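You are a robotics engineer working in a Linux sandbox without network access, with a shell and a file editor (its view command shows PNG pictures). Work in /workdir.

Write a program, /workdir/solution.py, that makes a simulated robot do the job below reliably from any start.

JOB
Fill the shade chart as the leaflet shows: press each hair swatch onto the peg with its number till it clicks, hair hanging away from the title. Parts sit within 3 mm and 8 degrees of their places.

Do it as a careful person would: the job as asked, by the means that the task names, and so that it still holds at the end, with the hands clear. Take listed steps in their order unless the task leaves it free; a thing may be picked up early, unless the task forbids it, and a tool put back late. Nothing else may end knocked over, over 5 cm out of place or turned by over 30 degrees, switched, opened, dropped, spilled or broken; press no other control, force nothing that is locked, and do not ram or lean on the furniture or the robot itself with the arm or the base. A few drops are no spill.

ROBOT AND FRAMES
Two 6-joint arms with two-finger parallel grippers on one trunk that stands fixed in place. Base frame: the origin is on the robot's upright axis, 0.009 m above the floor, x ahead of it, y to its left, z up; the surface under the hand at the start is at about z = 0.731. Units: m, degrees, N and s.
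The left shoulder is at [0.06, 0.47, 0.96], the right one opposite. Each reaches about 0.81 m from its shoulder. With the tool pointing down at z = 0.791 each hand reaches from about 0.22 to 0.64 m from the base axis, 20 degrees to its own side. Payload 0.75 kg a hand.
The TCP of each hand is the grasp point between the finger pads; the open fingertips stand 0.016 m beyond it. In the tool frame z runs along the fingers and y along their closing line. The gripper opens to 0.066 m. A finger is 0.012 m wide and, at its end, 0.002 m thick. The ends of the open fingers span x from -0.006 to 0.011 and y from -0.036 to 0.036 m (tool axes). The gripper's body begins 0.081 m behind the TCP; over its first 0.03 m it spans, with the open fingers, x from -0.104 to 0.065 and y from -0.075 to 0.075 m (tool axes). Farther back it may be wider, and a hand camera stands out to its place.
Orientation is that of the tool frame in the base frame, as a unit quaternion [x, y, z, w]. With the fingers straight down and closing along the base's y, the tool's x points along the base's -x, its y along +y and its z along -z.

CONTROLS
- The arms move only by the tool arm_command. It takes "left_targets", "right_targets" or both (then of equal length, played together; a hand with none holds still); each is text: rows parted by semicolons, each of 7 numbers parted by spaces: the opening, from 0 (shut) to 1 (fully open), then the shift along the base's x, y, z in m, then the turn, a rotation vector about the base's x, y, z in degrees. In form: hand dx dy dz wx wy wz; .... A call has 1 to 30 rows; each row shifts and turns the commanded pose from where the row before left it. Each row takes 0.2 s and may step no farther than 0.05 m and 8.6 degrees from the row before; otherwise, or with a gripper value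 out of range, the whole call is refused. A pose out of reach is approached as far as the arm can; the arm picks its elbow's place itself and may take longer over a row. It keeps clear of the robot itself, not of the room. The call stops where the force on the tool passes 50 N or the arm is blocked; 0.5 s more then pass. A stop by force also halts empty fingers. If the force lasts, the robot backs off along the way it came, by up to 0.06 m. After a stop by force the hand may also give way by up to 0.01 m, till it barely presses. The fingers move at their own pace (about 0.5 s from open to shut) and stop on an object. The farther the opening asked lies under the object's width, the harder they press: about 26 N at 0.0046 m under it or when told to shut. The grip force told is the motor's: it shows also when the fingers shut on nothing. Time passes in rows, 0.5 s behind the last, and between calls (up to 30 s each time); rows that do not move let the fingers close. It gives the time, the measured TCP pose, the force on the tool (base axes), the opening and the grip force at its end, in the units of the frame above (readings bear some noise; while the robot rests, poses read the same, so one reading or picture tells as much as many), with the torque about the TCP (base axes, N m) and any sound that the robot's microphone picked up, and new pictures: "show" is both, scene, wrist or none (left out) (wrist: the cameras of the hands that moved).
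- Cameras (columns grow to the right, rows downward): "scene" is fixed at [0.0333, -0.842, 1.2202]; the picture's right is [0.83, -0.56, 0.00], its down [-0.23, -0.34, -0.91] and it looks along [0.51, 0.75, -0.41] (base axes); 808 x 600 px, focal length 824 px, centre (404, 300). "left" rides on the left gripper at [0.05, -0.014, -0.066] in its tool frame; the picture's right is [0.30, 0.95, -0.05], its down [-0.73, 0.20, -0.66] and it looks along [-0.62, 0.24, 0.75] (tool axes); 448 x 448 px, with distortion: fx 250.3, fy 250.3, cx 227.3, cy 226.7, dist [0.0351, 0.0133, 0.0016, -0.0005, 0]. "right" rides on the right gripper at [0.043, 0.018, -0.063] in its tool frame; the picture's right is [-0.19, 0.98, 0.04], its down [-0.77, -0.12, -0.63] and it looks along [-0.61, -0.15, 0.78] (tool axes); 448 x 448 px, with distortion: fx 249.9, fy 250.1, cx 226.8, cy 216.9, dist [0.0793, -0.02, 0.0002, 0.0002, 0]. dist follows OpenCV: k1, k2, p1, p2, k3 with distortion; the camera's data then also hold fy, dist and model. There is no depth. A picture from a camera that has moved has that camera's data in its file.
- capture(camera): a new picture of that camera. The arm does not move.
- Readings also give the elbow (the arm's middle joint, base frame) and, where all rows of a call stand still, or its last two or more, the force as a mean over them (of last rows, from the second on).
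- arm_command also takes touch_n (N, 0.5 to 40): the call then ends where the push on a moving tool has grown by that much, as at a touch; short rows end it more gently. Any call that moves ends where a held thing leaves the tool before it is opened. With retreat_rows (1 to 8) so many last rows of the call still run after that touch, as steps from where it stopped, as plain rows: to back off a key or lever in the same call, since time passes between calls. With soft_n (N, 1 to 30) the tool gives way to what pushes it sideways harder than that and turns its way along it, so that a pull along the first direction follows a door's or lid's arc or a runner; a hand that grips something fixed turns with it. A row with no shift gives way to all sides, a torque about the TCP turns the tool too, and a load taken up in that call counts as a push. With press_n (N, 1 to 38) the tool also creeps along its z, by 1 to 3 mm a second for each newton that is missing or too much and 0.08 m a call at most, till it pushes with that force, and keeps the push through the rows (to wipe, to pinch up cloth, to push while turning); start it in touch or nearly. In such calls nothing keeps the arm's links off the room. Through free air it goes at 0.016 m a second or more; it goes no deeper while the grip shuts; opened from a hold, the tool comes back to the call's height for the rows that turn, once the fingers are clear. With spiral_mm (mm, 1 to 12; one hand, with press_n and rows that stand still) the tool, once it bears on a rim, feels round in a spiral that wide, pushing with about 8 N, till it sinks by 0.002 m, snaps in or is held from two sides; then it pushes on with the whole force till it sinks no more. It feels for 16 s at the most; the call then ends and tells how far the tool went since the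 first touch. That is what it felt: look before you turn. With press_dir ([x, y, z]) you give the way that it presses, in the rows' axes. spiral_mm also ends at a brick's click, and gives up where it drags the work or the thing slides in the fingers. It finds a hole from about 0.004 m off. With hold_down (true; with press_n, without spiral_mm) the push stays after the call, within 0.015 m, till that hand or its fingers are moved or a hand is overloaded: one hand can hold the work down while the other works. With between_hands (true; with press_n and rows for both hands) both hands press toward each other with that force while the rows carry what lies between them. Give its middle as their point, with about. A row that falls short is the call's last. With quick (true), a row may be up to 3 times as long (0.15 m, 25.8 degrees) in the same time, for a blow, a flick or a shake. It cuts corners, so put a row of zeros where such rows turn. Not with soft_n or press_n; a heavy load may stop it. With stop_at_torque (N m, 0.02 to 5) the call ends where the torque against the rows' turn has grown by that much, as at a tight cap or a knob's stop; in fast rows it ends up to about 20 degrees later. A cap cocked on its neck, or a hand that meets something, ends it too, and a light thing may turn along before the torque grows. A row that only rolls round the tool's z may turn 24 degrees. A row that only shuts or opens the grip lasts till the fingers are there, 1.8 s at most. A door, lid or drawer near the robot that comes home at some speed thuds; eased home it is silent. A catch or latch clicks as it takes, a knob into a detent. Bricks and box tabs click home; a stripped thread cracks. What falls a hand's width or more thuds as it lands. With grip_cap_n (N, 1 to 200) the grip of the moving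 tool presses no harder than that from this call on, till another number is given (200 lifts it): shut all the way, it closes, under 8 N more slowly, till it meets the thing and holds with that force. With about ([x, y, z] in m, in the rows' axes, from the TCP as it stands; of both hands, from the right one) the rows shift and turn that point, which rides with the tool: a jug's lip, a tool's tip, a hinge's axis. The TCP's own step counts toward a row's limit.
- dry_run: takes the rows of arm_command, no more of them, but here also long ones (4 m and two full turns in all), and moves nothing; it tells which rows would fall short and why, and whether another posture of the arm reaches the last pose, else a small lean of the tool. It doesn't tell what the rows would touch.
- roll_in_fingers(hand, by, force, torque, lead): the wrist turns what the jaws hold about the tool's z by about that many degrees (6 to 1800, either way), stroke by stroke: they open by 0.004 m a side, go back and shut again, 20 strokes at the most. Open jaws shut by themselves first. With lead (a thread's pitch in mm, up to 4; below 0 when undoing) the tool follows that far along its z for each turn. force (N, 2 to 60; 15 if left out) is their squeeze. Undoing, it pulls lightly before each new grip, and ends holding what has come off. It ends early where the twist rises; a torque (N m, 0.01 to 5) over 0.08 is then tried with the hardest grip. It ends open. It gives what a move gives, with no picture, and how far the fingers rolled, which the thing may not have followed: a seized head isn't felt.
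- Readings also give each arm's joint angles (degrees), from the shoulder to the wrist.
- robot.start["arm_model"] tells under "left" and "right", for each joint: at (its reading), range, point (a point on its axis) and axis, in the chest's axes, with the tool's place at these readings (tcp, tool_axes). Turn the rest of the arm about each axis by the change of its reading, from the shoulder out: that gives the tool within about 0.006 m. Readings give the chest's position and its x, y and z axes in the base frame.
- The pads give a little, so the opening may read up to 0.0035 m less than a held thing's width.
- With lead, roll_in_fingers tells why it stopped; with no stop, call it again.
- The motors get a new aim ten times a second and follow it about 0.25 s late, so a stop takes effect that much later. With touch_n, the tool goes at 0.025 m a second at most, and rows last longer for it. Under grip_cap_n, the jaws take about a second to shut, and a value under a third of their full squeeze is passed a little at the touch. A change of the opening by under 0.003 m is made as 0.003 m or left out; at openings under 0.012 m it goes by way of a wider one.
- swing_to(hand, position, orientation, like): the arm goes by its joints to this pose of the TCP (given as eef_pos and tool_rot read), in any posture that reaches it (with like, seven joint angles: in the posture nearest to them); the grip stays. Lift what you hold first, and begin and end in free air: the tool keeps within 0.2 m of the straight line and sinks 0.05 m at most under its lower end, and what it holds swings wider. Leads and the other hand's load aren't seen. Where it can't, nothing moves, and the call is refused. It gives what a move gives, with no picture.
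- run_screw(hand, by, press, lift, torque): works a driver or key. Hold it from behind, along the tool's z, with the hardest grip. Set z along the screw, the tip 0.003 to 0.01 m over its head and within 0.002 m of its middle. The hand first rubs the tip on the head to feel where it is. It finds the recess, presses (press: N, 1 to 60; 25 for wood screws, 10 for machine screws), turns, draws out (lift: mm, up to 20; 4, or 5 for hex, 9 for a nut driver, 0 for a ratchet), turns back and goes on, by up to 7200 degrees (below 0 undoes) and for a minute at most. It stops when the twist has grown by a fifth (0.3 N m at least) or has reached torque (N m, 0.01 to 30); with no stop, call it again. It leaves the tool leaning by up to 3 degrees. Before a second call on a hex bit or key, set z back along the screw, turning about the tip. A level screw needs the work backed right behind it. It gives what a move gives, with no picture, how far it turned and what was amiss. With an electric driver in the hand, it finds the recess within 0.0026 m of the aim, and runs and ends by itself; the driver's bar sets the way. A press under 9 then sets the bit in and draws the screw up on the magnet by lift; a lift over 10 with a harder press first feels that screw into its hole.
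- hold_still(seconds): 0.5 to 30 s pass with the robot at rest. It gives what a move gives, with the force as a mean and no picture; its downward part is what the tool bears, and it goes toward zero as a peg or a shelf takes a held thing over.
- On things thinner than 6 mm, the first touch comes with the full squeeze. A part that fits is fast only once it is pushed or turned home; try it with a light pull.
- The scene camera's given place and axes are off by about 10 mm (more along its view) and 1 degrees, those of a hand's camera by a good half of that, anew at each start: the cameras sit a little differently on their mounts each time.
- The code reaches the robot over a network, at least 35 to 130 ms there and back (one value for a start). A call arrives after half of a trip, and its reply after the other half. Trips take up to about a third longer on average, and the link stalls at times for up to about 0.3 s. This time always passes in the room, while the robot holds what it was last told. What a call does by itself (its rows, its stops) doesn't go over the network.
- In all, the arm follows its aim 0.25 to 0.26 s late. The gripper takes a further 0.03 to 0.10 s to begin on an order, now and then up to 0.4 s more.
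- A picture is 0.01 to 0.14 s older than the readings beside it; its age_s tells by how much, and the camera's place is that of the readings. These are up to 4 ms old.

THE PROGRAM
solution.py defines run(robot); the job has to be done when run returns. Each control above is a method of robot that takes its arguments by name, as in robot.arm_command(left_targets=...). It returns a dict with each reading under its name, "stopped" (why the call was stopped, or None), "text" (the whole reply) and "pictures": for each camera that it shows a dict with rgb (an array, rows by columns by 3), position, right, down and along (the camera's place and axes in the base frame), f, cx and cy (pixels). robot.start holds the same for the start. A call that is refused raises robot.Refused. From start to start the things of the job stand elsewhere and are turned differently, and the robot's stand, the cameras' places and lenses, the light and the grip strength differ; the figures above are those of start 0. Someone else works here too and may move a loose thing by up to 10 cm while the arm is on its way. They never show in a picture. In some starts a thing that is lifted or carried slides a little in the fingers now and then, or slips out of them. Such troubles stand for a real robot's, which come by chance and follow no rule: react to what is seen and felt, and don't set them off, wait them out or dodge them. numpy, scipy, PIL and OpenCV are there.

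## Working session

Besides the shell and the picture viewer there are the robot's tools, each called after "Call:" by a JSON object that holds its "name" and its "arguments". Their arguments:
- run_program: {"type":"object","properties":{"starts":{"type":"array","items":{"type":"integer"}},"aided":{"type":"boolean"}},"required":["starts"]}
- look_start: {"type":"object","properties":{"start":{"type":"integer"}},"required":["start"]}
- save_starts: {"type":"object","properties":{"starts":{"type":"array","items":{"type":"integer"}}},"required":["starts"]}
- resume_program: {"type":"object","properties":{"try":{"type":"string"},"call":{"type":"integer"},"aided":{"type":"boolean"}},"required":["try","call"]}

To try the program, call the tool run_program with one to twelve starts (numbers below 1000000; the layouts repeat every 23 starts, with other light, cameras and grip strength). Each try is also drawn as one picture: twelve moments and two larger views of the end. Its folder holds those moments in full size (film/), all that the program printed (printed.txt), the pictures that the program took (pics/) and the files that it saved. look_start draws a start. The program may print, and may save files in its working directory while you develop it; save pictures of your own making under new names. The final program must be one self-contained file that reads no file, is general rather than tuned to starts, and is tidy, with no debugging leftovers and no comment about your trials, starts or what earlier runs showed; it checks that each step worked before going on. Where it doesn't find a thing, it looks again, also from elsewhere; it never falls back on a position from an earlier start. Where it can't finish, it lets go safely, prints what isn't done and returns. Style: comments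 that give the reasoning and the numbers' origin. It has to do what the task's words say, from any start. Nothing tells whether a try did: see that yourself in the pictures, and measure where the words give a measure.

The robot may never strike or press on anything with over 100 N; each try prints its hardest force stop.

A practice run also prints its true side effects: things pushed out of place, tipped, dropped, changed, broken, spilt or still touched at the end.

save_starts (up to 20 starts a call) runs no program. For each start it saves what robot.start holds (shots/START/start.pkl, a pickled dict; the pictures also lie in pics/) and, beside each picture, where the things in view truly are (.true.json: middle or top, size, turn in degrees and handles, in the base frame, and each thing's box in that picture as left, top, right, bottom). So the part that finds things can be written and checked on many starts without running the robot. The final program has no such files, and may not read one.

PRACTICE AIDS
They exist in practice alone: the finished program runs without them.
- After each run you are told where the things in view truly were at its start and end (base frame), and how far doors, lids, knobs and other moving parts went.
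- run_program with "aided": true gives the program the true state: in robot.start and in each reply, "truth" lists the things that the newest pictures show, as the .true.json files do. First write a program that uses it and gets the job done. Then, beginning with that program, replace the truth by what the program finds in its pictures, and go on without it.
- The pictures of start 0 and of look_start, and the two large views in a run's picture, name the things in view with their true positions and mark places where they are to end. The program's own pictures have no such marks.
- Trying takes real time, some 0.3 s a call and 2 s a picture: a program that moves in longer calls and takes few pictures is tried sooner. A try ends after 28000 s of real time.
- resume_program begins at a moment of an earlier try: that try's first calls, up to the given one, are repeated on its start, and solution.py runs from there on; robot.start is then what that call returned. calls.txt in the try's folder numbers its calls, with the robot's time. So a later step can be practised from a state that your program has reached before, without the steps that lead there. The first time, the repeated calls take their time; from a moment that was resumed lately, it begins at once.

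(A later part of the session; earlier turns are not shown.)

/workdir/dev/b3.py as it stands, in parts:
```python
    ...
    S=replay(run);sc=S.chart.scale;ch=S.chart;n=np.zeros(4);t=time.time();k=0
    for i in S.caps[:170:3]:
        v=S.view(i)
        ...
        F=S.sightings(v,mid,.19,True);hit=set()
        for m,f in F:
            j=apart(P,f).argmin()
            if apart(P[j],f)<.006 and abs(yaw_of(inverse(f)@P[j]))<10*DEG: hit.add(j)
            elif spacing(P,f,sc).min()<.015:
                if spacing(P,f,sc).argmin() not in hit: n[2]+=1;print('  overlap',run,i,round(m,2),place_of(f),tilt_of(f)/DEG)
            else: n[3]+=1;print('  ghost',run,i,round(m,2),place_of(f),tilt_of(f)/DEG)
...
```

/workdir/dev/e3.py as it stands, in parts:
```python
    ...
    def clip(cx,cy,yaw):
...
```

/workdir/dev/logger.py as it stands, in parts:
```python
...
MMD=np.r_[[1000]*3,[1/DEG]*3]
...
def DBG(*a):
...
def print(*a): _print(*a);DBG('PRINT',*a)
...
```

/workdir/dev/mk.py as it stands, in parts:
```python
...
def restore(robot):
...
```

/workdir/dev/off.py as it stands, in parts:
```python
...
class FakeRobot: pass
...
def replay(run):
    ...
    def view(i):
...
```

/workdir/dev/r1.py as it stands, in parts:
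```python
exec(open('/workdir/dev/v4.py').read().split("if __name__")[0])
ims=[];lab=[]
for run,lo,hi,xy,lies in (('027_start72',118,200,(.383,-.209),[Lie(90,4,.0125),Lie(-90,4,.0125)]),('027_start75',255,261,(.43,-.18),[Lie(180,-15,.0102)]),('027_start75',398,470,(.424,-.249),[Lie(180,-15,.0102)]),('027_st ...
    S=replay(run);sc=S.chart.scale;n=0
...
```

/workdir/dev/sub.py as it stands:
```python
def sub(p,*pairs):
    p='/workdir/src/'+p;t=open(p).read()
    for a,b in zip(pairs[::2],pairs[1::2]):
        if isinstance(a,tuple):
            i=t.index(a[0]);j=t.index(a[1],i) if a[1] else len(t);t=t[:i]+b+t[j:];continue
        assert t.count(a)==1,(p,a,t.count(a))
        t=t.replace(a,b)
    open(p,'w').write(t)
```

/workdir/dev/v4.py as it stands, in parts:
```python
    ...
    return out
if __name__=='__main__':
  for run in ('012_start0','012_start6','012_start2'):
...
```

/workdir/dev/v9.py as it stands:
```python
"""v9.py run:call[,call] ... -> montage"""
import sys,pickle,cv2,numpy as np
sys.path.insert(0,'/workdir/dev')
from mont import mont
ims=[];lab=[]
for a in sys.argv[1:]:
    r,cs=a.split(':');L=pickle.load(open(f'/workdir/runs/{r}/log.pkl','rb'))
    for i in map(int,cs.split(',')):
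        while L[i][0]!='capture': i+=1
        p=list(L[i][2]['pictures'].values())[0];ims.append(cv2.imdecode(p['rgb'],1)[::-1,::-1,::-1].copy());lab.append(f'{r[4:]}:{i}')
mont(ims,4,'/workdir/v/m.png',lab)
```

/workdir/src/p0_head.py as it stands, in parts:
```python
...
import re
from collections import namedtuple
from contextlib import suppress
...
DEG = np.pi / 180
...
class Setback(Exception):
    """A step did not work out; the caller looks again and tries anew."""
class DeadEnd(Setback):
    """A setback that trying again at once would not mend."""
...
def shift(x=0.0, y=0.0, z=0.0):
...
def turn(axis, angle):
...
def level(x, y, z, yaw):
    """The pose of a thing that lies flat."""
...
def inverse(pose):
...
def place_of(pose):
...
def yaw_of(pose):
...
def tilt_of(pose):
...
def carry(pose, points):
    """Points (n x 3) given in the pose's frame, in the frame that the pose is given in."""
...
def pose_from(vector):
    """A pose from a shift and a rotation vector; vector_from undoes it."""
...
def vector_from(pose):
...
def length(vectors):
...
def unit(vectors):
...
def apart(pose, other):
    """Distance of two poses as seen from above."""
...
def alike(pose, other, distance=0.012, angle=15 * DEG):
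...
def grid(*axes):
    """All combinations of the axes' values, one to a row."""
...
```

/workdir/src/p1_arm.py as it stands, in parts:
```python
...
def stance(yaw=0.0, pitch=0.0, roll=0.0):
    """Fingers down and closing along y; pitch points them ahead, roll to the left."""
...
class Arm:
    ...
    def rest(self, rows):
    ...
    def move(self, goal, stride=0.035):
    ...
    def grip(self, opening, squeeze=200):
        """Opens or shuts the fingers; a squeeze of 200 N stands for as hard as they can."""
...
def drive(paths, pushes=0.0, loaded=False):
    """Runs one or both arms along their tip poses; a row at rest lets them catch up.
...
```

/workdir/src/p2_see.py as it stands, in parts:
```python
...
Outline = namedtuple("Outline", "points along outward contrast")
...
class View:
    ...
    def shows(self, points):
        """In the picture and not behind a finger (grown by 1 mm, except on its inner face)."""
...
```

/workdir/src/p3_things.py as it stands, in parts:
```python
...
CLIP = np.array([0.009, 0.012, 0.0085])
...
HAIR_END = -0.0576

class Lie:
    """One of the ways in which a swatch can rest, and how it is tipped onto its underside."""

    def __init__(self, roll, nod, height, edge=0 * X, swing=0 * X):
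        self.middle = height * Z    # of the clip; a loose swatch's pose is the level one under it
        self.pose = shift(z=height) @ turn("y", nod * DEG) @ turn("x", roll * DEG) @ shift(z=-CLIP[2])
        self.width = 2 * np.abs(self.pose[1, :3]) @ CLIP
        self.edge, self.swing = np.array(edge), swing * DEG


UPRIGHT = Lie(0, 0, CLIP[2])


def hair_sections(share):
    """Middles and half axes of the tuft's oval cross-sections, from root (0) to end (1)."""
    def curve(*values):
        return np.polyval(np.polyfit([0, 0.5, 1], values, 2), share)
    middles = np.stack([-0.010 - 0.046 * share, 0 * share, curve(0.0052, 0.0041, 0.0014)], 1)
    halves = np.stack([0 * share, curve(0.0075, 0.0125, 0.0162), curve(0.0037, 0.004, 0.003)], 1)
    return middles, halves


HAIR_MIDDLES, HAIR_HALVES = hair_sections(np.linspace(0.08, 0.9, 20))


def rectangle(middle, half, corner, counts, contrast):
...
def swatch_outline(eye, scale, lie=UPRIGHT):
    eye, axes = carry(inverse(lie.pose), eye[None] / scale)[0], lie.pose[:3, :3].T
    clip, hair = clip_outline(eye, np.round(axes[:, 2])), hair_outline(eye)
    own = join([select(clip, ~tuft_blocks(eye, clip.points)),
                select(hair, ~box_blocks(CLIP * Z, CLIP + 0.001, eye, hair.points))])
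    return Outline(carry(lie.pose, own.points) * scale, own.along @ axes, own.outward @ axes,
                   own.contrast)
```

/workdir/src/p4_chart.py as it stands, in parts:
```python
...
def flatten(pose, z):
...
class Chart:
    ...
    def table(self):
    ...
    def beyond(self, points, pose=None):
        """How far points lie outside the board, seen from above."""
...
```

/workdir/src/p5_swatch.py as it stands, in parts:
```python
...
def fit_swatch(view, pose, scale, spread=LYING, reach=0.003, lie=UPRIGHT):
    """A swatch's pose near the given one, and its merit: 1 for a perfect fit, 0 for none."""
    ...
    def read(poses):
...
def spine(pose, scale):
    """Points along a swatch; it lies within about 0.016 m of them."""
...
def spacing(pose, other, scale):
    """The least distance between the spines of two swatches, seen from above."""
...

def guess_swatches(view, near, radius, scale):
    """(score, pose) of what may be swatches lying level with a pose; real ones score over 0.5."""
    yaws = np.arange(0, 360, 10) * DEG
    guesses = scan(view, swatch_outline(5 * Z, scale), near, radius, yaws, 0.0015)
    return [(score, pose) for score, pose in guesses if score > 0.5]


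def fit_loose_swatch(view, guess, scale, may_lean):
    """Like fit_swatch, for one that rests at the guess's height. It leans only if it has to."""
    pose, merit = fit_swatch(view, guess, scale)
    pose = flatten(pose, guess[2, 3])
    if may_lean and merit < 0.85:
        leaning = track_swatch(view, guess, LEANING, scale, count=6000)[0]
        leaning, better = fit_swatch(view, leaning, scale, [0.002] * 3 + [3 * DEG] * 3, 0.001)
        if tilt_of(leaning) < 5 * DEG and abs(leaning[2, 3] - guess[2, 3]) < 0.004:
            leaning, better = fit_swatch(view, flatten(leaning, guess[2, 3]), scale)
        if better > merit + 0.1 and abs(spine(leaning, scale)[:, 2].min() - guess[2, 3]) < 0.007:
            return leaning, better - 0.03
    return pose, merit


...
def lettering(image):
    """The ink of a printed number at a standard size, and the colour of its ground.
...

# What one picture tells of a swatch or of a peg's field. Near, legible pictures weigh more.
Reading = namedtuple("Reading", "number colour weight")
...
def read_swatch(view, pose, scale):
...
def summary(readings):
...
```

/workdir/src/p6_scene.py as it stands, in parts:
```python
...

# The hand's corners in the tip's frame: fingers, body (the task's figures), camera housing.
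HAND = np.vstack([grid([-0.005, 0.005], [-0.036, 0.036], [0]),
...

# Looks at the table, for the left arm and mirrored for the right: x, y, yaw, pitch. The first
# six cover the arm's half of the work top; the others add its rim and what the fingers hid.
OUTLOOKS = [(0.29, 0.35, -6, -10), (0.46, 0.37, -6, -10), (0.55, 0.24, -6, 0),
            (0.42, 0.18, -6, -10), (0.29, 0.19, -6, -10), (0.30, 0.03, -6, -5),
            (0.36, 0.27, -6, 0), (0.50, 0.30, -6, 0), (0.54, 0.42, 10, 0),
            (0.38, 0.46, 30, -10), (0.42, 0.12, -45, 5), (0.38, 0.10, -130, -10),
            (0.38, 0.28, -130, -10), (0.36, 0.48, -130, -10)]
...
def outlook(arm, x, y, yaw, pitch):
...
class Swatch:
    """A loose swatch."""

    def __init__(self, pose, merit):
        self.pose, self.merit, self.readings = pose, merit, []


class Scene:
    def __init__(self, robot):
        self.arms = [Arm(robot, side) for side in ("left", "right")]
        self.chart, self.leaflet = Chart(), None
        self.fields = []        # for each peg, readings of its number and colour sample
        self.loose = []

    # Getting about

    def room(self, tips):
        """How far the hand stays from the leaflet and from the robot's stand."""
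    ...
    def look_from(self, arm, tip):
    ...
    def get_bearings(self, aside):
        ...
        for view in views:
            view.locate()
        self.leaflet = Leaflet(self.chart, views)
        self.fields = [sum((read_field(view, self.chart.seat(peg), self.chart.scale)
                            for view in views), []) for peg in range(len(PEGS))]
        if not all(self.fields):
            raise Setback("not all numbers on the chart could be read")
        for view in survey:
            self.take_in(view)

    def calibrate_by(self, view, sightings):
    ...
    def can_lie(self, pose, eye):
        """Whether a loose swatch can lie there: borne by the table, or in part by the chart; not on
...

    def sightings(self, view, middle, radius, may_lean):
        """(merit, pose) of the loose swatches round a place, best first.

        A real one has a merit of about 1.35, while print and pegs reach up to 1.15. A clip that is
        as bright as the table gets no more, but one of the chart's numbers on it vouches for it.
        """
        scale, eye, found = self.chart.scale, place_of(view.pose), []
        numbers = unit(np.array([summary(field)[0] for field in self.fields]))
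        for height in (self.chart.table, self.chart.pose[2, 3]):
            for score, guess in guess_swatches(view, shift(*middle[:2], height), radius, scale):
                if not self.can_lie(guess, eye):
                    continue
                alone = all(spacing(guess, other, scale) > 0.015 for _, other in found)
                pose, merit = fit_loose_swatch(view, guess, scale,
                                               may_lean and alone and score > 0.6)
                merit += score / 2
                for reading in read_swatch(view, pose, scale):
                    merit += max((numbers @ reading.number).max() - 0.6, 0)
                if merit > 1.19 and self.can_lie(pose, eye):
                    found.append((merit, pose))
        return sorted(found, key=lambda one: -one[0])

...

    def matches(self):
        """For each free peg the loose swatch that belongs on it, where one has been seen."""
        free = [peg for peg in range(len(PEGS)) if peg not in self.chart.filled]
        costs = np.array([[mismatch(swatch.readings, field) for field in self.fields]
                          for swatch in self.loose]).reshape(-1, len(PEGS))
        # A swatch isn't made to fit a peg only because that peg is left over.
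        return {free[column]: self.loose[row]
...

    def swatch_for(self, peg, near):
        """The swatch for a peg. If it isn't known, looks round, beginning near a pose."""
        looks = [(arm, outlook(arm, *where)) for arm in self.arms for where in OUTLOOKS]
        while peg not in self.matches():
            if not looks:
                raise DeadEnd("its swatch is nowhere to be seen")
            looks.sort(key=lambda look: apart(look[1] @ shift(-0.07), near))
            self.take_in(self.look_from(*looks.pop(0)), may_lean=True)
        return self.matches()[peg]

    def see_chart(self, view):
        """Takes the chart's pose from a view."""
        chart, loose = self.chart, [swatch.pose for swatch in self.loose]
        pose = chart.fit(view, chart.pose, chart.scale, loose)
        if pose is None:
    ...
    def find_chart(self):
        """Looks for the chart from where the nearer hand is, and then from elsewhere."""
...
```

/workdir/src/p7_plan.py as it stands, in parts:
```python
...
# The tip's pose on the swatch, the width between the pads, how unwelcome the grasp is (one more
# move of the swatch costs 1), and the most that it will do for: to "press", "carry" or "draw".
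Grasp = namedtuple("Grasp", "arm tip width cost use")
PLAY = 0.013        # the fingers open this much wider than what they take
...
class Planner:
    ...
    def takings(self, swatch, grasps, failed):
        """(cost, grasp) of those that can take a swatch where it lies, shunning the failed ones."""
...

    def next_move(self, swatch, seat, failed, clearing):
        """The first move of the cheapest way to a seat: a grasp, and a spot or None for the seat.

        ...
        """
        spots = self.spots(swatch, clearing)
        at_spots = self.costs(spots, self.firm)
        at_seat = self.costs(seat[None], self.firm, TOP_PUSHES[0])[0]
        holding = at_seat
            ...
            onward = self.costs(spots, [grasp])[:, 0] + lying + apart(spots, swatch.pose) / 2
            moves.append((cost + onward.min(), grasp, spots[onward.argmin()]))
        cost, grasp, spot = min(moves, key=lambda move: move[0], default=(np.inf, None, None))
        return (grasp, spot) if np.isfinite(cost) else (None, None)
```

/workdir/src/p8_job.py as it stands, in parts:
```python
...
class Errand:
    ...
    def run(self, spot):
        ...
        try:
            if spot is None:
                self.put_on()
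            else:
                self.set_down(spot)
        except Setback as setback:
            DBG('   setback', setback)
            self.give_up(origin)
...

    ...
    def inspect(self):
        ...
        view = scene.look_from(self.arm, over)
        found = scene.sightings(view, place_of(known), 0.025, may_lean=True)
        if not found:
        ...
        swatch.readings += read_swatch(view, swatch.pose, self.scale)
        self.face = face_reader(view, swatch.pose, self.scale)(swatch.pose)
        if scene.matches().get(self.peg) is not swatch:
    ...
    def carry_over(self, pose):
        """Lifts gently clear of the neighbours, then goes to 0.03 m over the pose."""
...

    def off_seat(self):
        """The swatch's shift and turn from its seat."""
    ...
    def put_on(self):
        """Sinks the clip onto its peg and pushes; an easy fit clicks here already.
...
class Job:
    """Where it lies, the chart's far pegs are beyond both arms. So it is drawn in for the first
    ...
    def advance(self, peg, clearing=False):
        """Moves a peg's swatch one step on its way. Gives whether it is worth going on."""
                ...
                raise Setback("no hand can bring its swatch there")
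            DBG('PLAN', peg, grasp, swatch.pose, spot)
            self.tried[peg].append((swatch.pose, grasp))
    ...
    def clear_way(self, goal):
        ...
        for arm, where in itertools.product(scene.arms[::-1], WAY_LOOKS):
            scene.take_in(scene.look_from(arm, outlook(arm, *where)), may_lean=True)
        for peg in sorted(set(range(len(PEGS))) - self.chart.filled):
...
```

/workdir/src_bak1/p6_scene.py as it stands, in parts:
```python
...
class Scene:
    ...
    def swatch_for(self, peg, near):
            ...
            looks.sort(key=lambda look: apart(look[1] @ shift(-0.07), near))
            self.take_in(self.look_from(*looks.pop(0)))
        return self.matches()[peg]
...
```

View /workdir/v/m.png

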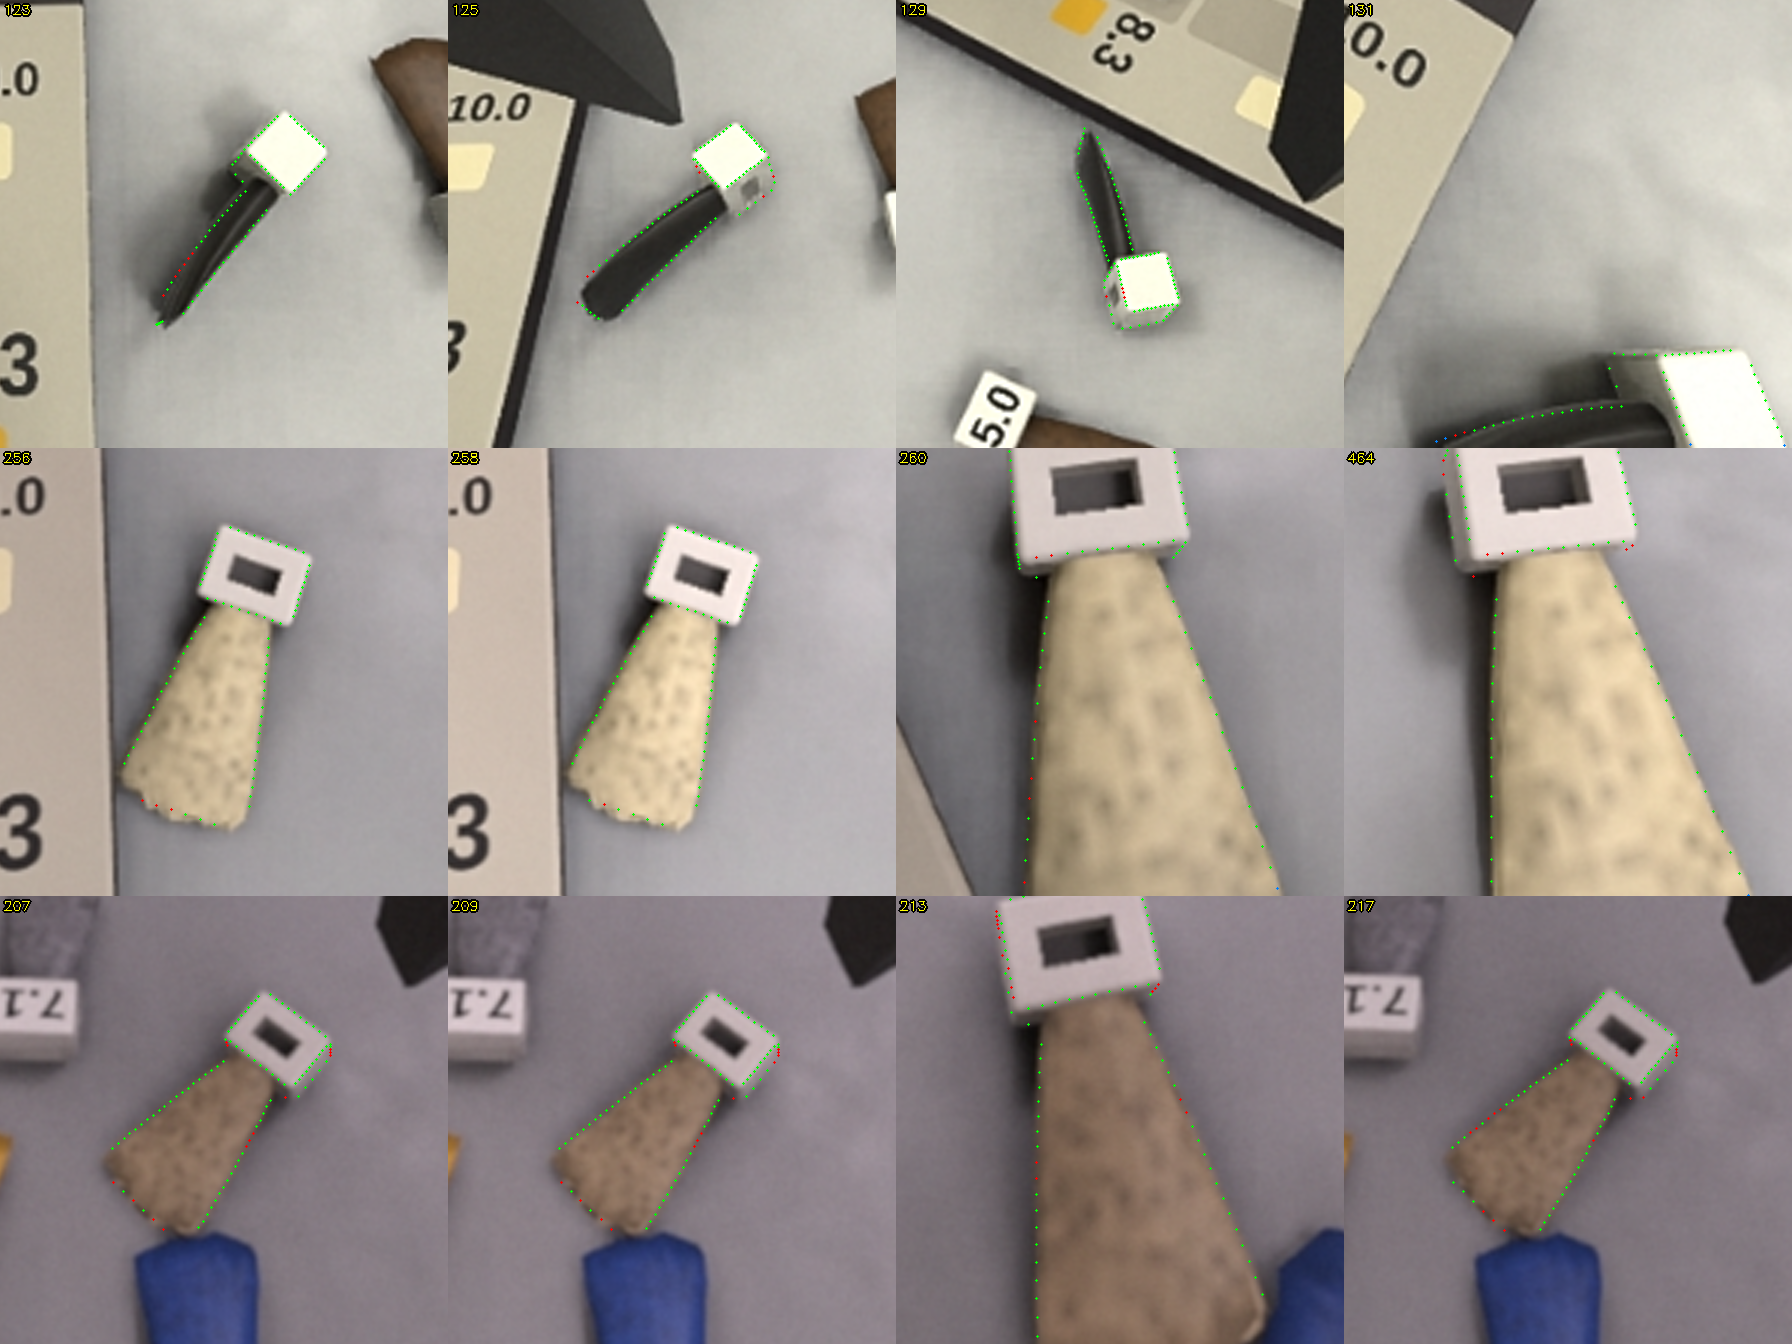

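```bash
cd /workdir && cat > dev/r2.py <<'EOF'
exec(open('/workdir/dev/v4.py').read().split("if __name")[0])
im=np.full((32,48,3),200.,np.float32);im[10:22,11:37]=60;SOCK=unit(lettering(cv2.GaussianBlur(im,(0,0),1.5))[0])
LIE=Lie(180,-16,.0102)
for run,lo,hi in (('027_start75',255,660),('027_start77',206,610)):
    S=replay(run);sc=S.chart.scale;N=unit(np.array([summary(f)[0] for f in S.fields]));R=[]
    for i in S.caps:
        if not lo<=i<=hi: continue
        v=S.view(i)
        if v.width<.06: continue
        for t in v.truth:
            if 'swatch' not in t['name']: continue
            c=carry(S.G,np.array([t['centre']]))[0];d=length(c-place_of(v.pose));h=c[2]-S.chart.table
            if d>.36 or h>.011: continue
            over=h<.0055
            p=level(*c[:2],S.chart.table,(t['yaw']+(-90 if over else 90))*DEG)@shift(.024*sc)
            if not v.shows(spine(p,sc)+.01*Z).all(): continue
            p1,m1=fit_swatch(v,p,sc);p2,m2=fit_swatch(v,p,sc,lie=LIE);r=read_swatch(v,p1,sc)
            if r and m1: R.append([over,d,m1,m2,(N@r[0].number).max(),SOCK@r[0].number,length(r[0].number)])
    R=np.array(R)
    for o in (1,0):
        for a,b in ((0,.17),(.17,.25),(.25,.36)):
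            r=R[(R[:,0]==o)&(R[:,1]>a)&(R[:,1]<=b)]
            if len(r): print(run,o,b,len(r),*[np.percentile(r[:,k],[0,10,50,90,100]) for k in (2,3,4,5)],np.percentile(r[:,4]-r[:,5],[0,100]))
EOF
python3 dev/r2.py
```

```text
027_start75 1 0.17 3 [0.63 0.63 0.63 0.75 0.78] [0.8  0.81 0.85 0.88 0.89] [0.61 0.61 0.62 0.64 0.65] [0.85 0.86 0.91 0.92 0.92] [-0.31 -0.23]
027_start75 1 0.25 5 [0.79 0.79 0.8  0.83 0.85] [0.94 0.94 0.95 0.97 0.98] [0.59 0.61 0.65 0.67 0.67] [0.92 0.92 0.97 0.97 0.97] [-0.38 -0.25]
027_start75 0 0.17 4 [0.75 0.79 0.93 0.99 0.99] [0.55 0.62 0.81 0.87 0.89] [0.94 0.95 0.96 0.98 0.98] [0.44 0.44 0.45 0.54 0.58] [0.39 0.54]
027_start75 0 0.25 2 [0.86 0.86 0.9  0.94 0.95] [0.76 0.77 0.81 0.85 0.86] [0.97 0.97 0.98 0.98 0.98] [0.45 0.46 0.47 0.48 0.49] [0.48 0.53]
027_start75 0 0.36 29 [0.81 0.94 0.95 0.99 0.99] [0.58 0.71 0.85 0.89 0.9 ] [0.41 0.51 0.83 0.89 0.93] [0.2  0.35 0.5  0.57 0.57] [0.09 0.44]
027_start77 1 0.17 23 [0.48 0.58 0.72 0.81 0.83] [0.79 0.81 0.91 0.96 0.98] [0.46 0.49 0.57 0.62 0.63] [0.81 0.84 0.93 0.96 0.97] [-0.39 -0.32]
027_start77 1 0.25 28 [0.68 0.69 0.74 0.84 0.85] [0.84 0.86 0.95 0.98 1.  ] [0.57 0.58 0.59 0.64 0.65] [0.95 0.96 0.97 0.97 0.98] [-0.39 -0.3 ]
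027_start77 0 0.17 15 [0.85 0.86 0.94 0.98 0.98] [0.43 0.5  0.64 0.81 0.83] [0.06 0.49 0.93 0.98 0.98] [0.06 0.36 0.52 0.56 0.57] [-0.03  0.53]
027_start77 0 0.25 62 [0.79 0.89 0.95 0.99 1.  ] [0.58 0.72 0.78 0.82 0.87] [0.84 0.93 0.95 0.97 0.98] [0.43 0.51 0.53 0.57 0.6 ] [0.28 0.52]
027_start77 0 0.36 60 [0.73 0.78 0.88 0.94 0.98] [0.6  0.64 0.78 0.84 0.86] [0.15 0.57 0.93 0.97 0.98] [0.12 0.41 0.47 0.5  0.62] [0.03 0.52]
```

```bash
cd /workdir && cat > /tmp/e.py <<'EOF'
exec(open('/workdir/dev/sub.py').read())
sub('p3_things.py',
('class Lie:','def hair_sections'),
'''class Lie:
    """A way in which a swatch can rest. Its pose is always the level one under its clip."""

    def __init__(self, roll, nod, height, edge=0 * X, swing=0 * X):
        self.attitude = (shift(z=height) @ turn("y", nod * DEG) @ turn("x", roll * DEG)
                         @ shift(z=-CLIP[2]))
        self.width = 2 * np.abs(self.attitude[1, :3]) @ CLIP
        self.top = 2 * height
        self.edge, self.swing = edge, swing * DEG

    def tipping(self, scale):
        """Poses that lower the swatch onto an edge, while they swing it past its balance."""
        shares = np.linspace(0, 1, 18)
        return (pose_from(np.c_[np.outer(0.03 - 0.027 * shares, Z), np.outer(shares, self.swing)])
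                @ shift(*-self.edge * scale))


# A swatch that falls may land on its back or side. It topples onto its underside once it is
# swung by 74 degrees about the end of its hair, or by 35 about the clip's lower edge.
UPRIGHT = Lie(0, 0, CLIP[2])
ON_BACK = Lie(180, -16, 0.0102, HAIR_END * X, -100 * Y)
ON_SIDES = [Lie(90 * side, 3, 0.0128, side * CLIP[2] * Y, -47 * side * X) for side in (1, -1)]


''',
'''    eye, axes = carry(inverse(lie.pose), eye[None] / scale)[0], lie.pose[:3, :3].T
''','''    eye, axes = carry(inverse(lie.attitude), eye[None] / scale)[0], lie.attitude[:3, :3].T
''',
('    return Outline(carry(lie.pose, own.points)',None),
'''    return Outline(carry(lie.attitude, own.points) * scale, own.along @ axes, own.outward @ axes,
                   own.contrast)


''')
sub('p5_swatch.py',
'def guess_swatches(view, near, radius, scale):','def guess_swatches(view, near, radius, scale, lie):',
'swatch_outline(5 * Z, scale), near','swatch_outline(5 * Z, scale, lie), near',
('def fit_loose_swatch','    if may_lean and'),
'''def fit_loose_swatch(view, guess, scale, lie, may_lean):
    """Like fit_swatch, for one that rests at the guess's height. It leans only if it has to."""
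    pose, merit = fit_swatch(view, guess, scale, lie=lie)
    pose = flatten(pose, guess[2, 3])
''',
'    if may_lean and merit < 0.85:','    if may_lean and lie is UPRIGHT and merit < 0.85:',
'''# What one picture tells''','''# What the dark socket in a clip's underside reads as.
SOCKET = lettering(np.pad(np.zeros((12, 26, 1)), [(10, 10), (11, 11), (0, 0)],
                          constant_values=200))[0]
# What one picture tells''')
sub('p6_scene.py',
("# The hand's corners",'# Looks at the table'),
'''# Points on the hand in the tip's frame: its body (by the task's figures) with the drive that
# stands out from it, and then the open fingers.
HAND_BODY = np.vstack([grid([-0.04, 0.012, 0.065], np.linspace(-0.075, 0.075, 4), [-0.085, -0.13]),
                       grid([-0.108], [-0.03, 0.03], [-0.097]),
                       grid([-0.145], [-0.03, 0.03], [-0.13, -0.18])])
HAND = np.vstack([HAND_BODY, grid([-0.005, 0.005], [-0.036, 0.036], [0]),
                  grid([-0.03, 0.02], [-0.06, 0.06], [-0.05])])

''',
('    def __init__(self, pose, merit):','\n\nclass Scene'),
'''    def __init__(self, pose, merit, lie=UPRIGHT, readings=()):
        self.pose, self.merit, self.lie, self.readings = pose, merit, lie, list(readings)
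''',
('    def sightings(self','    def matches('),
'''    def sighting(self, view, pose, merit, lie):
        """Reads a fitted swatch's face. One of the chart's numbers vouches for a doubtful fit, such
        as that of a clip as bright as the table; one on its back has to show its socket."""
        readings = read_swatch(view, pose, self.chart.scale)
        face = readings[0].number if readings else 0 * SOCKET
        if lie is UPRIGHT:
            likeness = max(face @ unit(summary(field)[0]) for field in self.fields)
            return Swatch(pose, merit + max(likeness - 0.6, 0), lie, readings)
        return Swatch(pose, merit + (face @ SOCKET - 0.75 if lie is ON_BACK else 0), lie)

    def sightings(self, view, middle, radius, fallen):
        """The loose swatches round a place, best first; with fallen, however they lie.

        A real one has a merit of 1.35 or more, while print and pegs reach up to 1.15.
        """
        chart, scale, eye, found = self.chart, self.chart.scale, place_of(view.pose), []
        lies = [UPRIGHT, ON_BACK, *ON_SIDES] if fallen else [UPRIGHT]
        for lie, height in itertools.product(lies, (chart.table, chart.pose[2, 3])):
            for score, guess in guess_swatches(view, shift(*middle[:2], height), radius, scale, lie):
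                rivals = [one.merit for one in found if spacing(guess, one.pose, scale) < 0.015]
                if self.can_lie(guess, eye) and max(rivals, default=0) < 1.5:
                    pose, merit = fit_loose_swatch(view, guess, scale, lie,
                                                   fallen and not rivals and score > 0.6)
                    swatch = self.sighting(view, pose, merit + score / 2, lie)
                    if swatch.merit > 1.19 and self.can_lie(pose, eye):
                        found.append(swatch)
        return sorted(found, key=lambda one: -one.merit)

    def take_in(self, view, fallen=True):
        """Notes the loose swatches that a view shows."""
        eye, axis = place_of(view.pose), view.pose[:3, 2]
        # The search is round the middle of the picture, or nearer if the camera looks far out.
        middle = eye + axis * (eye[2] - self.chart.table) / max(-axis[2], 0.6)
        for seen in self.sightings(view, middle, 0.19, fallen):
            self.note(seen)

    def note(self, seen):
        """Of sightings that overlap, the best one stands."""
        rivals = [one for one in self.loose if spacing(seen.pose, one.pose, self.chart.scale) < 0.018]
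        for one in rivals:
            if one.lie is seen.lie and alike(seen.pose, one.pose, 0.004, 10 * DEG):
                one.readings += seen.readings
                if seen.merit > one.merit:
                    one.pose, one.merit = seen.pose, seen.merit
                return
        if all(seen.merit > one.merit for one in rivals):
            self.loose = [one for one in self.loose if one not in rivals] + [seen]

''',
'            self.take_in(view)\n','            self.take_in(view, fallen=False)\n',
'self.take_in(self.look_from(*looks.pop(0)), may_lean=True)','self.take_in(self.look_from(*looks.pop(0)))')
sub('p7_plan.py',
'''move of the swatch costs 1), and the most that it will do for: to "press", "carry" or "draw".''',
'''move of the swatch costs 1), and what it is good for: to "press", "carry", "draw" or "tip".''',
'''    def next_move(self''','''    def tipping_costs(self, swatch, spots, grasp):
        """The cost of tipping a swatch over at each spot. The hand's body comes down beside it,
        to 0.012 m over the table at the least, and needs a free place as well."""
        chart, steps = self.chart, swatch.lie.tipping(self.chart.scale)
        body = carry(steps[-1] @ grasp.tip, HAND_BODY)
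        low = carry(spots, body[body[:, 2] < max(0.045, body[:, 2].min() + 0.001)])
        free = (body[:, 2].min() > 0.012) & (chart.beyond(low).min(-1) > 0.02)
        for other in self.scene.loose:
            if other is not swatch:
                between = low[:, :, None, :2] - spine(other.pose, chart.scale)[:, :2]
                free &= length(between).min((1, 2)) > 0.035
        costs = np.full(len(spots), np.inf)
        costs[free] = np.max([self.costs(spots[free] @ step, [grasp])[:, 0] for step in steps], 0)
        return costs

    def rightings(self, swatch, failed):
        """(cost, grasp, spot) of the ways to tip an overturned swatch onto its underside, or to
        lay it where it can be taken for that."""
        lie, scale, spots = swatch.lie, self.chart.scale, self.spots(swatch, clearing=True)
        grasps = [Grasp(arm, shift(z=lie.top * scale - 0.008) @ stance(yaw * DEG, pitch * DEG)
                        @ shift(z=0.004), lie.width * scale, 0.5 * (pitch / 40) ** 2, "carry")
                  for arm, yaw, pitch
                  in itertools.product(self.scene.arms, (0, 180), range(-30, 41, 10))]
        tipping = np.transpose([self.tipping_costs(swatch, spots, grasp) for grasp in grasps])
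        at_spots = self.costs(spots, grasps)
        laying = at_spots + 1 + (at_spots + tipping.min(0)).min(1, keepdims=True)
        return [(cost + onward[:, k].min(), grasp._replace(use=use), spots[onward[:, k].argmin()])
                for k, grasp in enumerate(grasps) for cost, _ in self.takings(swatch, [grasp], failed)
                for use, onward in (("tip", tipping), ("carry", laying))]

    def next_move(self''',
('        spots = self.spots(swatch, clearing)\n        at_spots = self.costs(spots, self.firm)','        at_seat ='),
'''        moves = (self.moves(swatch, seat, failed, clearing) if swatch.lie is UPRIGHT
                 else self.rightings(swatch, failed))
        cost, grasp, spot = min(moves, key=lambda move: move[0], default=(np.inf, None, None))
        return (grasp, spot) if np.isfinite(cost) else (None, None)

    def moves(self, swatch, seat, failed, clearing):
        """(cost of the whole way, grasp, spot) of the moves that an upright swatch can make."""
        spots = self.spots(swatch, clearing)
        at_spots = self.costs(spots, self.firm)
''',
'''spots[onward.argmin()]))
        cost, grasp, spot = min(moves, key=lambda move: move[0], default=(np.inf, None, None))
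        return (grasp, spot) if np.isfinite(cost) else (None, None)
''','''spots[onward.argmin()]))
        return moves
''')
sub('p8_job.py',
('        found = scene.sightings(','        self.face = face_reader'),
'''        found = scene.sightings(view, place_of(known), 0.025, fallen=True)
        if not found or found[0].lie is not swatch.lie:
            scene.loose.remove(swatch)
            scene.take_in(view)
            raise Setback("the swatch is not where it was")
        DBG('   inspect', found[0].merit, vector_from(inverse(known) @ found[0].pose) * MMD)
        swatch.pose, swatch.merit = found[0].pose, found[0].merit
        swatch.readings += found[0].readings
''',
'''                self.put_on()
            else:
''','''                self.put_on()
            elif self.grasp.use == "tip":
                self.tip_over(spot)
            else:
''',
'''    def off_seat(self):''','''    def tip_over(self, spot):
        """Lets an overturned swatch topple onto its underside; it is then sought anew."""
        arm, poses = self.arm, spot @ self.swatch.lie.tipping(self.scale)
        tips = poses @ inverse(self.held)
        self.carry_over(poses[0])
        drive({arm: tips})
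        arm.grip(arm.width + PLAY)
        arm.move(arm.tip @ shift(z=-0.03), stride=0.008)    # straight back, from under the clip
        drive({arm: shift(z=0.025) @ tips[::-1] @ shift(z=-0.02)})
        self.swatch.pose = spot
        self.scene.loose.remove(self.swatch)

    def off_seat(self):''',
'outlook(arm, *where)), may_lean=True)','outlook(arm, *where)))',
"DBG('PLAN', peg, grasp, swatch.pose, spot)","DBG('PLAN', peg, grasp, swatch.pose, spot, *[grasp.use, swatch.lie.swing / DEG] * (swatch.lie is not UPRIGHT))")
EOF
python3 /tmp/e.py; python3 dev/mk.py; cat > dev/r3.py <<'EOF'
"""detection of overturned ones; planning"""
exec(open('/workdir/dev/v4.py').read().split("if __name")[0])
LS=[UPRIGHT,ON_BACK,*ON_SIDES]
for run,lo,hi,xy in (('027_start72',118,180,(.395,-.22)),('027_start75',398,470,(.435,-.25)),('027_start77',206,242,(.55,-.34))):
    S=replay(run);sc=S.chart.scale
    for i in S.caps:
        if not lo<=i<=hi: continue
        v=S.view(i);c=np.r_[xy,S.chart.table+.01]
        if v.chart is not None: S.chart.pose=v.chart
        if not v.shows(c[None]).all() or length(c-place_of(v.pose))>.36 or v.width<.06: continue
        t=time.time();F=S.sightings(v,c,.03,True)
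        print(run,i,'%.2f'%length(c-place_of(v.pose)),[(LS.index(f.lie),round(float(f.merit),2),round(yaw_of(f.pose)/DEG)) for f in F],'%.1fs'%(time.time()-t))
EOF
python3 dev/r3.py
```

```text
027_start72 123 0.22 [(3, 1.29, -57)] 1.3s
027_start72 125 0.22 [(3, 1.28, -57)] 1.3s
027_start72 127 0.26 [(3, 1.26, -56)] 0.9s
027_start72 129 0.23 [(3, 1.34, -56), (2, 1.2, -53)] 1.0s
027_start72 131 0.21 [] 0.9s
027_start72 137 0.32 [] 0.9s
027_start72 143 0.25 [] 0.9s
027_start75 419 0.22 [] 0.9s
027_start75 431 0.23 [] 1.0s
027_start75 464 0.14 [(1, 1.41, -1)] 1.4s
027_start77 207 0.23 [(1, 1.38, -49), (0, 1.29, -46)] 1.4s
027_start77 209 0.23 [(1, 1.39, -49), (0, 1.31, -47)] 1.4s
027_start77 213 0.14 [(1, 1.36, -48)] 1.4s
027_start77 215 0.25 [(1, 1.45, -49)] 1.4s
027_start77 217 0.23 [(1, 1.39, -49), (0, 1.2, -48)] 1.3s
027_start77 219 0.23 [(1, 1.37, -49), (0, 1.31, -49)] 1.4s
027_start77 223 0.15 [(1, 1.26, -48)] 1.3s
027_start77 225 0.25 [(1, 1.46, -48), (0, 1.2, -50)] 1.4s
027_start77 227 0.23 [(1, 1.4, -49), (0, 1.27, -48)] 1.3s
027_start77 229 0.23 [(1, 1.41, -49)] 1.5s
027_start77 233 0.15 [(1, 1.45, -48)] 1.3s
027_start77 235 0.25 [(1, 1.46, -48)] 1.3s
027_start77 237 0.25 [(1, 1.45, -48), (0, 1.23, -50)] 1.3s
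027_start77 241 0.14 [(1, 1.5, -49), (0, 1.27, -49)] 1.3s
```

```bash
cd /workdir && cat > /tmp/e.py <<'EOF'
exec(open('/workdir/dev/sub.py').read())
sub('p6_scene.py',
('    def sighting(self','    def sightings('),
'''    def sighting(self, view, pose, merit, lie):
        """Reads a fitted swatch's upper face. A number of the chart's there vouches for a doubtful
        fit, as of a clip that is as bright as the table. A socket tells that it is on its back."""
        readings = read_swatch(view, pose, self.chart.scale)
        face = readings[0].number if readings and lie not in ON_SIDES else 0 * SOCKET
        number = max(0.6, *(face @ unit(summary(field)[0]) for field in self.fields))
        if (face @ SOCKET > number + 0.1) != (lie is ON_BACK):
            return Swatch(pose, 0)
        merit += max(number, face @ SOCKET) - 0.6
        return Swatch(pose, merit, lie, readings if lie is UPRIGHT else [])

''')
EOF
python3 /tmp/e.py; python3 dev/r3.py | cut -c5-; grep -E "PLAN 3" runs/027_start75/dbg.txt | cut -c1-80 | tail -12
python3 - <<'EOF'
t=open('/workdir/dev/b3.py').read()
t=t.replace("for m,f in F:","for w in F:\n            m,f=w.merit,w.pose;li=[UPRIGHT,ON_BACK,*ON_SIDES].index(w.lie)").replace("<10*DEG: hit","<10*DEG and not li: hit").replace("tilt_of(f)/DEG)","tilt_of(f)/DEG,li)").replace("[:170:3]","[:170:5]")
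open('/workdir/dev/b3.py','w').write(t)
EOF
(OMP_NUM_THREADS=1 python3 dev/b3.py 0 > /tmp/b3_0.txt 2>&1 &) ; (OMP_NUM_THREADS=1 python3 dev/b3.py 1 > /tmp/b3_1.txt 2>&1 &); sleep 480; cat /tmp/b3_?.txt
```

```text
start72 123 0.22 [(3, 1.29, -57)] 1.3s
start72 125 0.22 [(3, 1.28, -57)] 1.2s
start72 127 0.26 [(3, 1.26, -56)] 0.9s
start72 129 0.23 [(3, 1.34, -56), (2, 1.2, -53)] 0.9s
start72 131 0.21 [] 0.9s
start72 137 0.32 [] 0.9s
start72 143 0.25 [] 0.8s
start75 419 0.22 [] 0.8s
start75 431 0.23 [] 0.9s
start75 464 0.14 [(1, 1.56, -1)] 1.3s
start77 207 0.23 [(1, 1.53, -49)] 1.2s
start77 209 0.23 [(1, 1.54, -49)] 1.2s
start77 213 0.14 [(1, 1.51, -48)] 1.2s
start77 215 0.25 [(1, 1.6, -49)] 1.3s
start77 217 0.23 [(1, 1.54, -49)] 1.2s
start77 219 0.23 [(1, 1.52, -49)] 1.2s
start77 223 0.15 [(1, 1.41, -48)] 1.2s
start77 225 0.25 [(1, 1.61, -48)] 1.2s
start77 227 0.23 [(1, 1.55, -49)] 1.2s
start77 229 0.23 [(1, 1.56, -49)] 1.3s
start77 233 0.15 [(1, 1.6, -48)] 1.2s
start77 235 0.25 [(1, 1.61, -48)] 1.3s
start77 237 0.25 [(1, 1.6, -48)] 1.2s
start77 241 0.14 [(1, 1.65, -49)] 1.3s
370 632s PLAN 3 R(0,25) <446 -139 750 -18d> None
376 645s PLAN 3 R(0,5) <431 -129 750 -14d> None
399 678s PLAN 3 R(180,-5) <433 -130 754 -15d> None
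411 709s PLAN 3 R(90,0) <431 -127 752 -15d> <445 -240 733 0d>
417 720s PLAN 3 R(0,25) <431 -127 752 -15d> None
423 733s PLAN 3 R(0,0,hair-25) <431 -127 752 -15d> <480 -240 733 30d>
429 746s PLAN 3 R(90,0) <431 -127 753 -15d> <445 -240 733 90d>
435 764s PLAN 3 R(180,-25) <430 -127 752 -15d> None
441 779s PLAN 3 R(180,0,hair-25) <430 -127 753 -15d> <445 -240 733 -150d>
447 795s PLAN 3 R(90,-20) <431 -127 753 -15d> <445 -240 733 0d>
462 819s PLAN 3 R(0,5) <448 -239 733 0d> None
635 1142s PLAN 3 R(0,0) <443 -255 733 -1d> <445 -240 733 30d>
016_start0 [5. 5. 0. 0.] 5.0s/view
  ghost 016_start2 44 1.3 [ 0.64 -0.1   0.75] 0.0 1
  ghost 016_start2 44 1.2 [ 0.63 -0.09  0.75] 0.0 1
016_start2 [10. 10.  0.  2.] 4.6s/view
019_start1 [7. 7. 0. 0.] 5.3s/view
  ghost 019_start3 44 1.19 [ 0.63 -0.15  0.75] 0.0 3
019_start3 [7. 7. 0. 1.] 4.5s/view
019_start7 [6. 6. 0. 0.] 4.7s/view
025_start23 [7. 7. 0. 0.] 6.0s/view
  ghost 016_start11 44 1.32 [ 0.65 -0.04  0.75] 0.0 1
  ghost 016_start11 54 1.22 [ 0.69 -0.03  0.74] 0.0 0
  ghost 016_start11 54 1.21 [ 0.65 -0.01  0.75] 29.514055237092997 0
016_start11 [15. 15.  0.  3.] 5.0s/view
  ghost 016_start29 54 1.2 [ 0.7  -0.1   0.73] 0.0 1
016_start29 [10. 10.  0.  1.] 4.6s/view
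019_start27 [8. 8. 0. 0.] 5.5s/view
019_start5 [8. 8. 0. 0.] 4.8s/view
  ghost 025_start10 13 1.2 [0.55 0.25 0.74] 0.0 3
025_start10 [7. 6. 0. 1.] 4.9s/view
```

```bash
cd /workdir && pkill -f b3.py; cat > /tmp/e.py <<'EOF'
exec(open('/workdir/dev/sub.py').read())
sub('p0_head.py','from collections import namedtuple','from collections import Counter, namedtuple')
sub('p6_scene.py',
'''        self.loose = []

''','''        self.loose = []
        self.sought = Counter()     # how often each peg's swatch was sought from each outlook

''',
('        """The swatch for a peg. If','        return self.matches()[peg]'),
'''        """The swatch for a peg. If it isn't known, looks round, beginning near a pose.

        Outlooks that were tried for it before come later, since they may have misled.
        """
        looks = [(arm, outlook(arm, *where)) for arm in self.arms for where in OUTLOOKS]
        order = list(np.argsort([apart(tip @ shift(-0.07), near) + 0.08 * self.sought[peg, k]
                                 for k, (_, tip) in enumerate(looks)]))
        while peg not in self.matches():
            if not order:
                raise DeadEnd("its swatch is nowhere to be seen")
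            self.sought[peg, order[0]] += 1
            self.take_in(self.look_from(*looks[order.pop(0)]))
''')
EOF
python3 /tmp/e.py; sed -e "s/^for run,lo,hi,xy in .*/for run,lo,hi,xy in (('027_start75',350,450,(.431,-.128)),):/" dev/r3.py > /tmp/t.py; python3 /tmp/t.py | cut -c5-; python3 dev/v9.py 027_start75:354,372,401,413
```

```text
start75 352 0.16 [(1, 1.63, -18)] 1.6s
start75 354 0.17 [(1, 1.42, -18)] 1.6s
start75 356 0.22 [] 1.4s
start75 358 0.22 [] 1.4s
start75 360 0.16 [(1, 1.58, -18)] 1.6s
start75 370 0.16 [] 1.4s
start75 372 0.14 [] 1.4s
start75 374 0.22 [] 1.3s
start75 376 0.22 [] 1.4s
start75 378 0.15 [(1, 1.46, -15)] 1.4s
start75 399 0.16 [(1, 1.42, -15)] 1.5s
start75 401 0.16 [(1, 1.36, -14)] 1.3s
start75 407 0.29 [(1, 1.59, -15)] 1.7s
start75 409 0.21 [(1, 1.55, -14)] 1.6s
start75 411 0.21 [(1, 1.52, -14)] 1.7s
start75 413 0.16 [(1, 1.64, -14)] 1.3s
start75 415 0.21 [(1, 1.45, -14)] 1.4s
start75 417 0.21 [(1, 1.44, -14)] 1.4s
start75 419 0.15 [(1, 1.57, -15)] 1.4s
start75 421 0.21 [(1, 1.44, -14)] 1.6s
start75 423 0.21 [(1, 1.42, -14)] 1.6s
start75 425 0.16 [(1, 1.51, -15)] 1.3s
start75 427 0.21 [(1, 1.51, -14)] 1.6s
start75 429 0.21 [(1, 1.5, -14)] 1.5s
start75 431 0.16 [] 1.4s
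start75 433 0.21 [(1, 1.5, -14)] 1.3s
start75 435 0.21 [(1, 1.49, -14)] 1.6s
start75 437 0.16 [(1, 1.44, -14)] 1.3s
start75 439 0.21 [] 1.7s
start75 441 0.21 [] 1.3s
start75 443 0.14 [(1, 1.29, -14)] 1.3s
start75 445 0.21 [(1, 1.56, -14)] 1.3s
start75 447 0.21 [(1, 1.5, -14)] 1.6s
start75 449 0.16 [(1, 1.6, -14)] 1.3s
```

View /workdir/v/m.png

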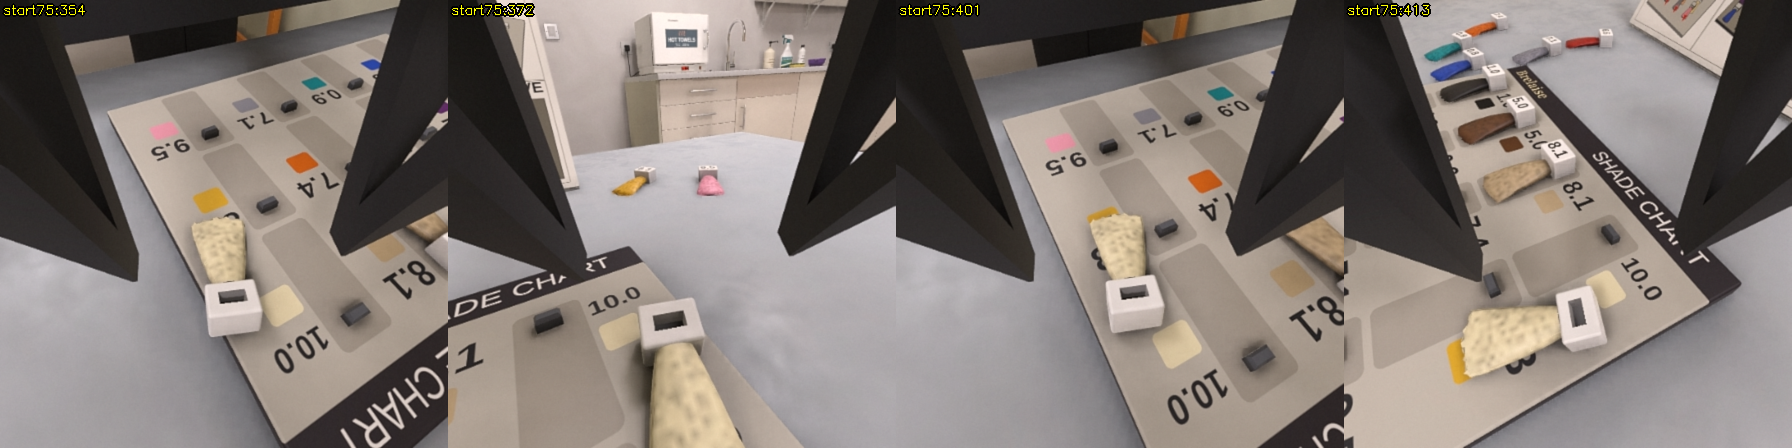

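```bash
cd /workdir && cat > dev/x9.py <<'EOF'
def run(robot):
    S=restore(robot);job=Job(S);M=S.matches();S.chart.pose=job.near;job.planner.berths=[job.home]
    S.chart.filled=set(range(PEG_));S.chart.clicked=set(range(PEG_))
    S.loose=[]
    for arm in S.arms[::-1]:
        for w in OUTLOOKS[:5]: S.take_in(S.look_from(arm,outlook(arm,*w)),False)
    S.find_chart()
    job.last_seen[PEG_].pose=shift(*XY_)
    for _ in range(8):
        if PEG_ in S.chart.filled or not job.advance(PEG_): break
    print(S.chart.filled)
EOF
(echo "PEG_,XY_=0,(.44,-.18)"; cat dev/x9.py) > /tmp/x.py; python3 dev/mk.py /tmp/x.py runs/027_start72; sed -n 118,124p runs/027_start72/calls.txt | cut -c1-100
```

```text
118 222.1 s arm_command
119 223.2 s arm_command
120 224.6 s arm_command
121 226.4 s arm_command
122 229.1 s arm_command
123 229.2 s capture
124 232.7 s arm_command
```

Call:
{"name": "resume_program", "arguments": {"try": "027_start72", "call": 122, "aided": true}}

```text
start 72: the program ran to its end; ended at 372 s after 71 calls; force stops 0; side effects: none; picture: runs/028_start72/film.png
truly, at the start (base frame, m): hair swatch middle [0.502, -0.308, 0.745], turned -129.0 degrees; hair swatch middle [0.491, -0.219, 0.745], turned 81.0 degrees; hair swatch middle [0.635, 0.173, 0.745], turned -107.0 degrees; hair swatch middle [0.526, -0.365, 0.745], turned -83.0 degrees; hair swatch middle [0.653, 0.301, 0.745], turned -61.0 degrees; hair swatch middle [0.406, -0.201, 0.745], turned -130.0 degrees; hair swatch middle [0.455, 0.222, 0.745], turned -84.0 degrees; hair swatch middle [0.552, 0.227, 0.745], turned 73.0 degrees; hair swatch middle [0.631, -0.301, 0.745], turned -108.0 degrees; hair swatch middle [0.566, 0.328, 0.745], turned -129.0 degrees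; hair swatch middle [0.361, 0.193, 0.745], turned -49.0 degrees; hair swatch middle [0.38, -0.348, 0.745], turned -102.0 degrees; shade chart middle [0.529, -0.021, 0.748], turned -99.0 degrees
truly, at the end (base frame, m): hair swatch middle [0.443, 0.086, 0.76], turned -99.0 degrees; hair swatch middle [0.393, -0.281, 0.745], turned 89.0 degrees; hair swatch middle [0.635, 0.173, 0.745], turned -107.0 degrees; hair swatch middle [0.526, -0.365, 0.745], turned -83.0 degrees; hair swatch middle [0.653, 0.301, 0.745], turned -61.0 degrees; hair swatch middle [0.418, -0.412, 0.745], turned -60.0 degrees; hair swatch middle [0.455, 0.222, 0.745], turned -84.0 degrees; hair swatch middle [0.552, 0.227, 0.745], turned 73.0 degrees; hair swatch middle [0.631, -0.301, 0.745], turned -108.0 degrees; hair swatch middle [0.566, 0.328, 0.745], turned -129.0 degrees; hair swatch middle [0.361, 0.193, 0.745], turned -49.0 degrees; hair swatch middle [0.38, -0.348, 0.745], turned -102.0 degrees; shade chart middle [0.37, -0.019, 0.748], turned -99.0 degrees; chart leaflet middle [0.809, -0.11, 0.862], turned -99.0 degrees
{0}
```

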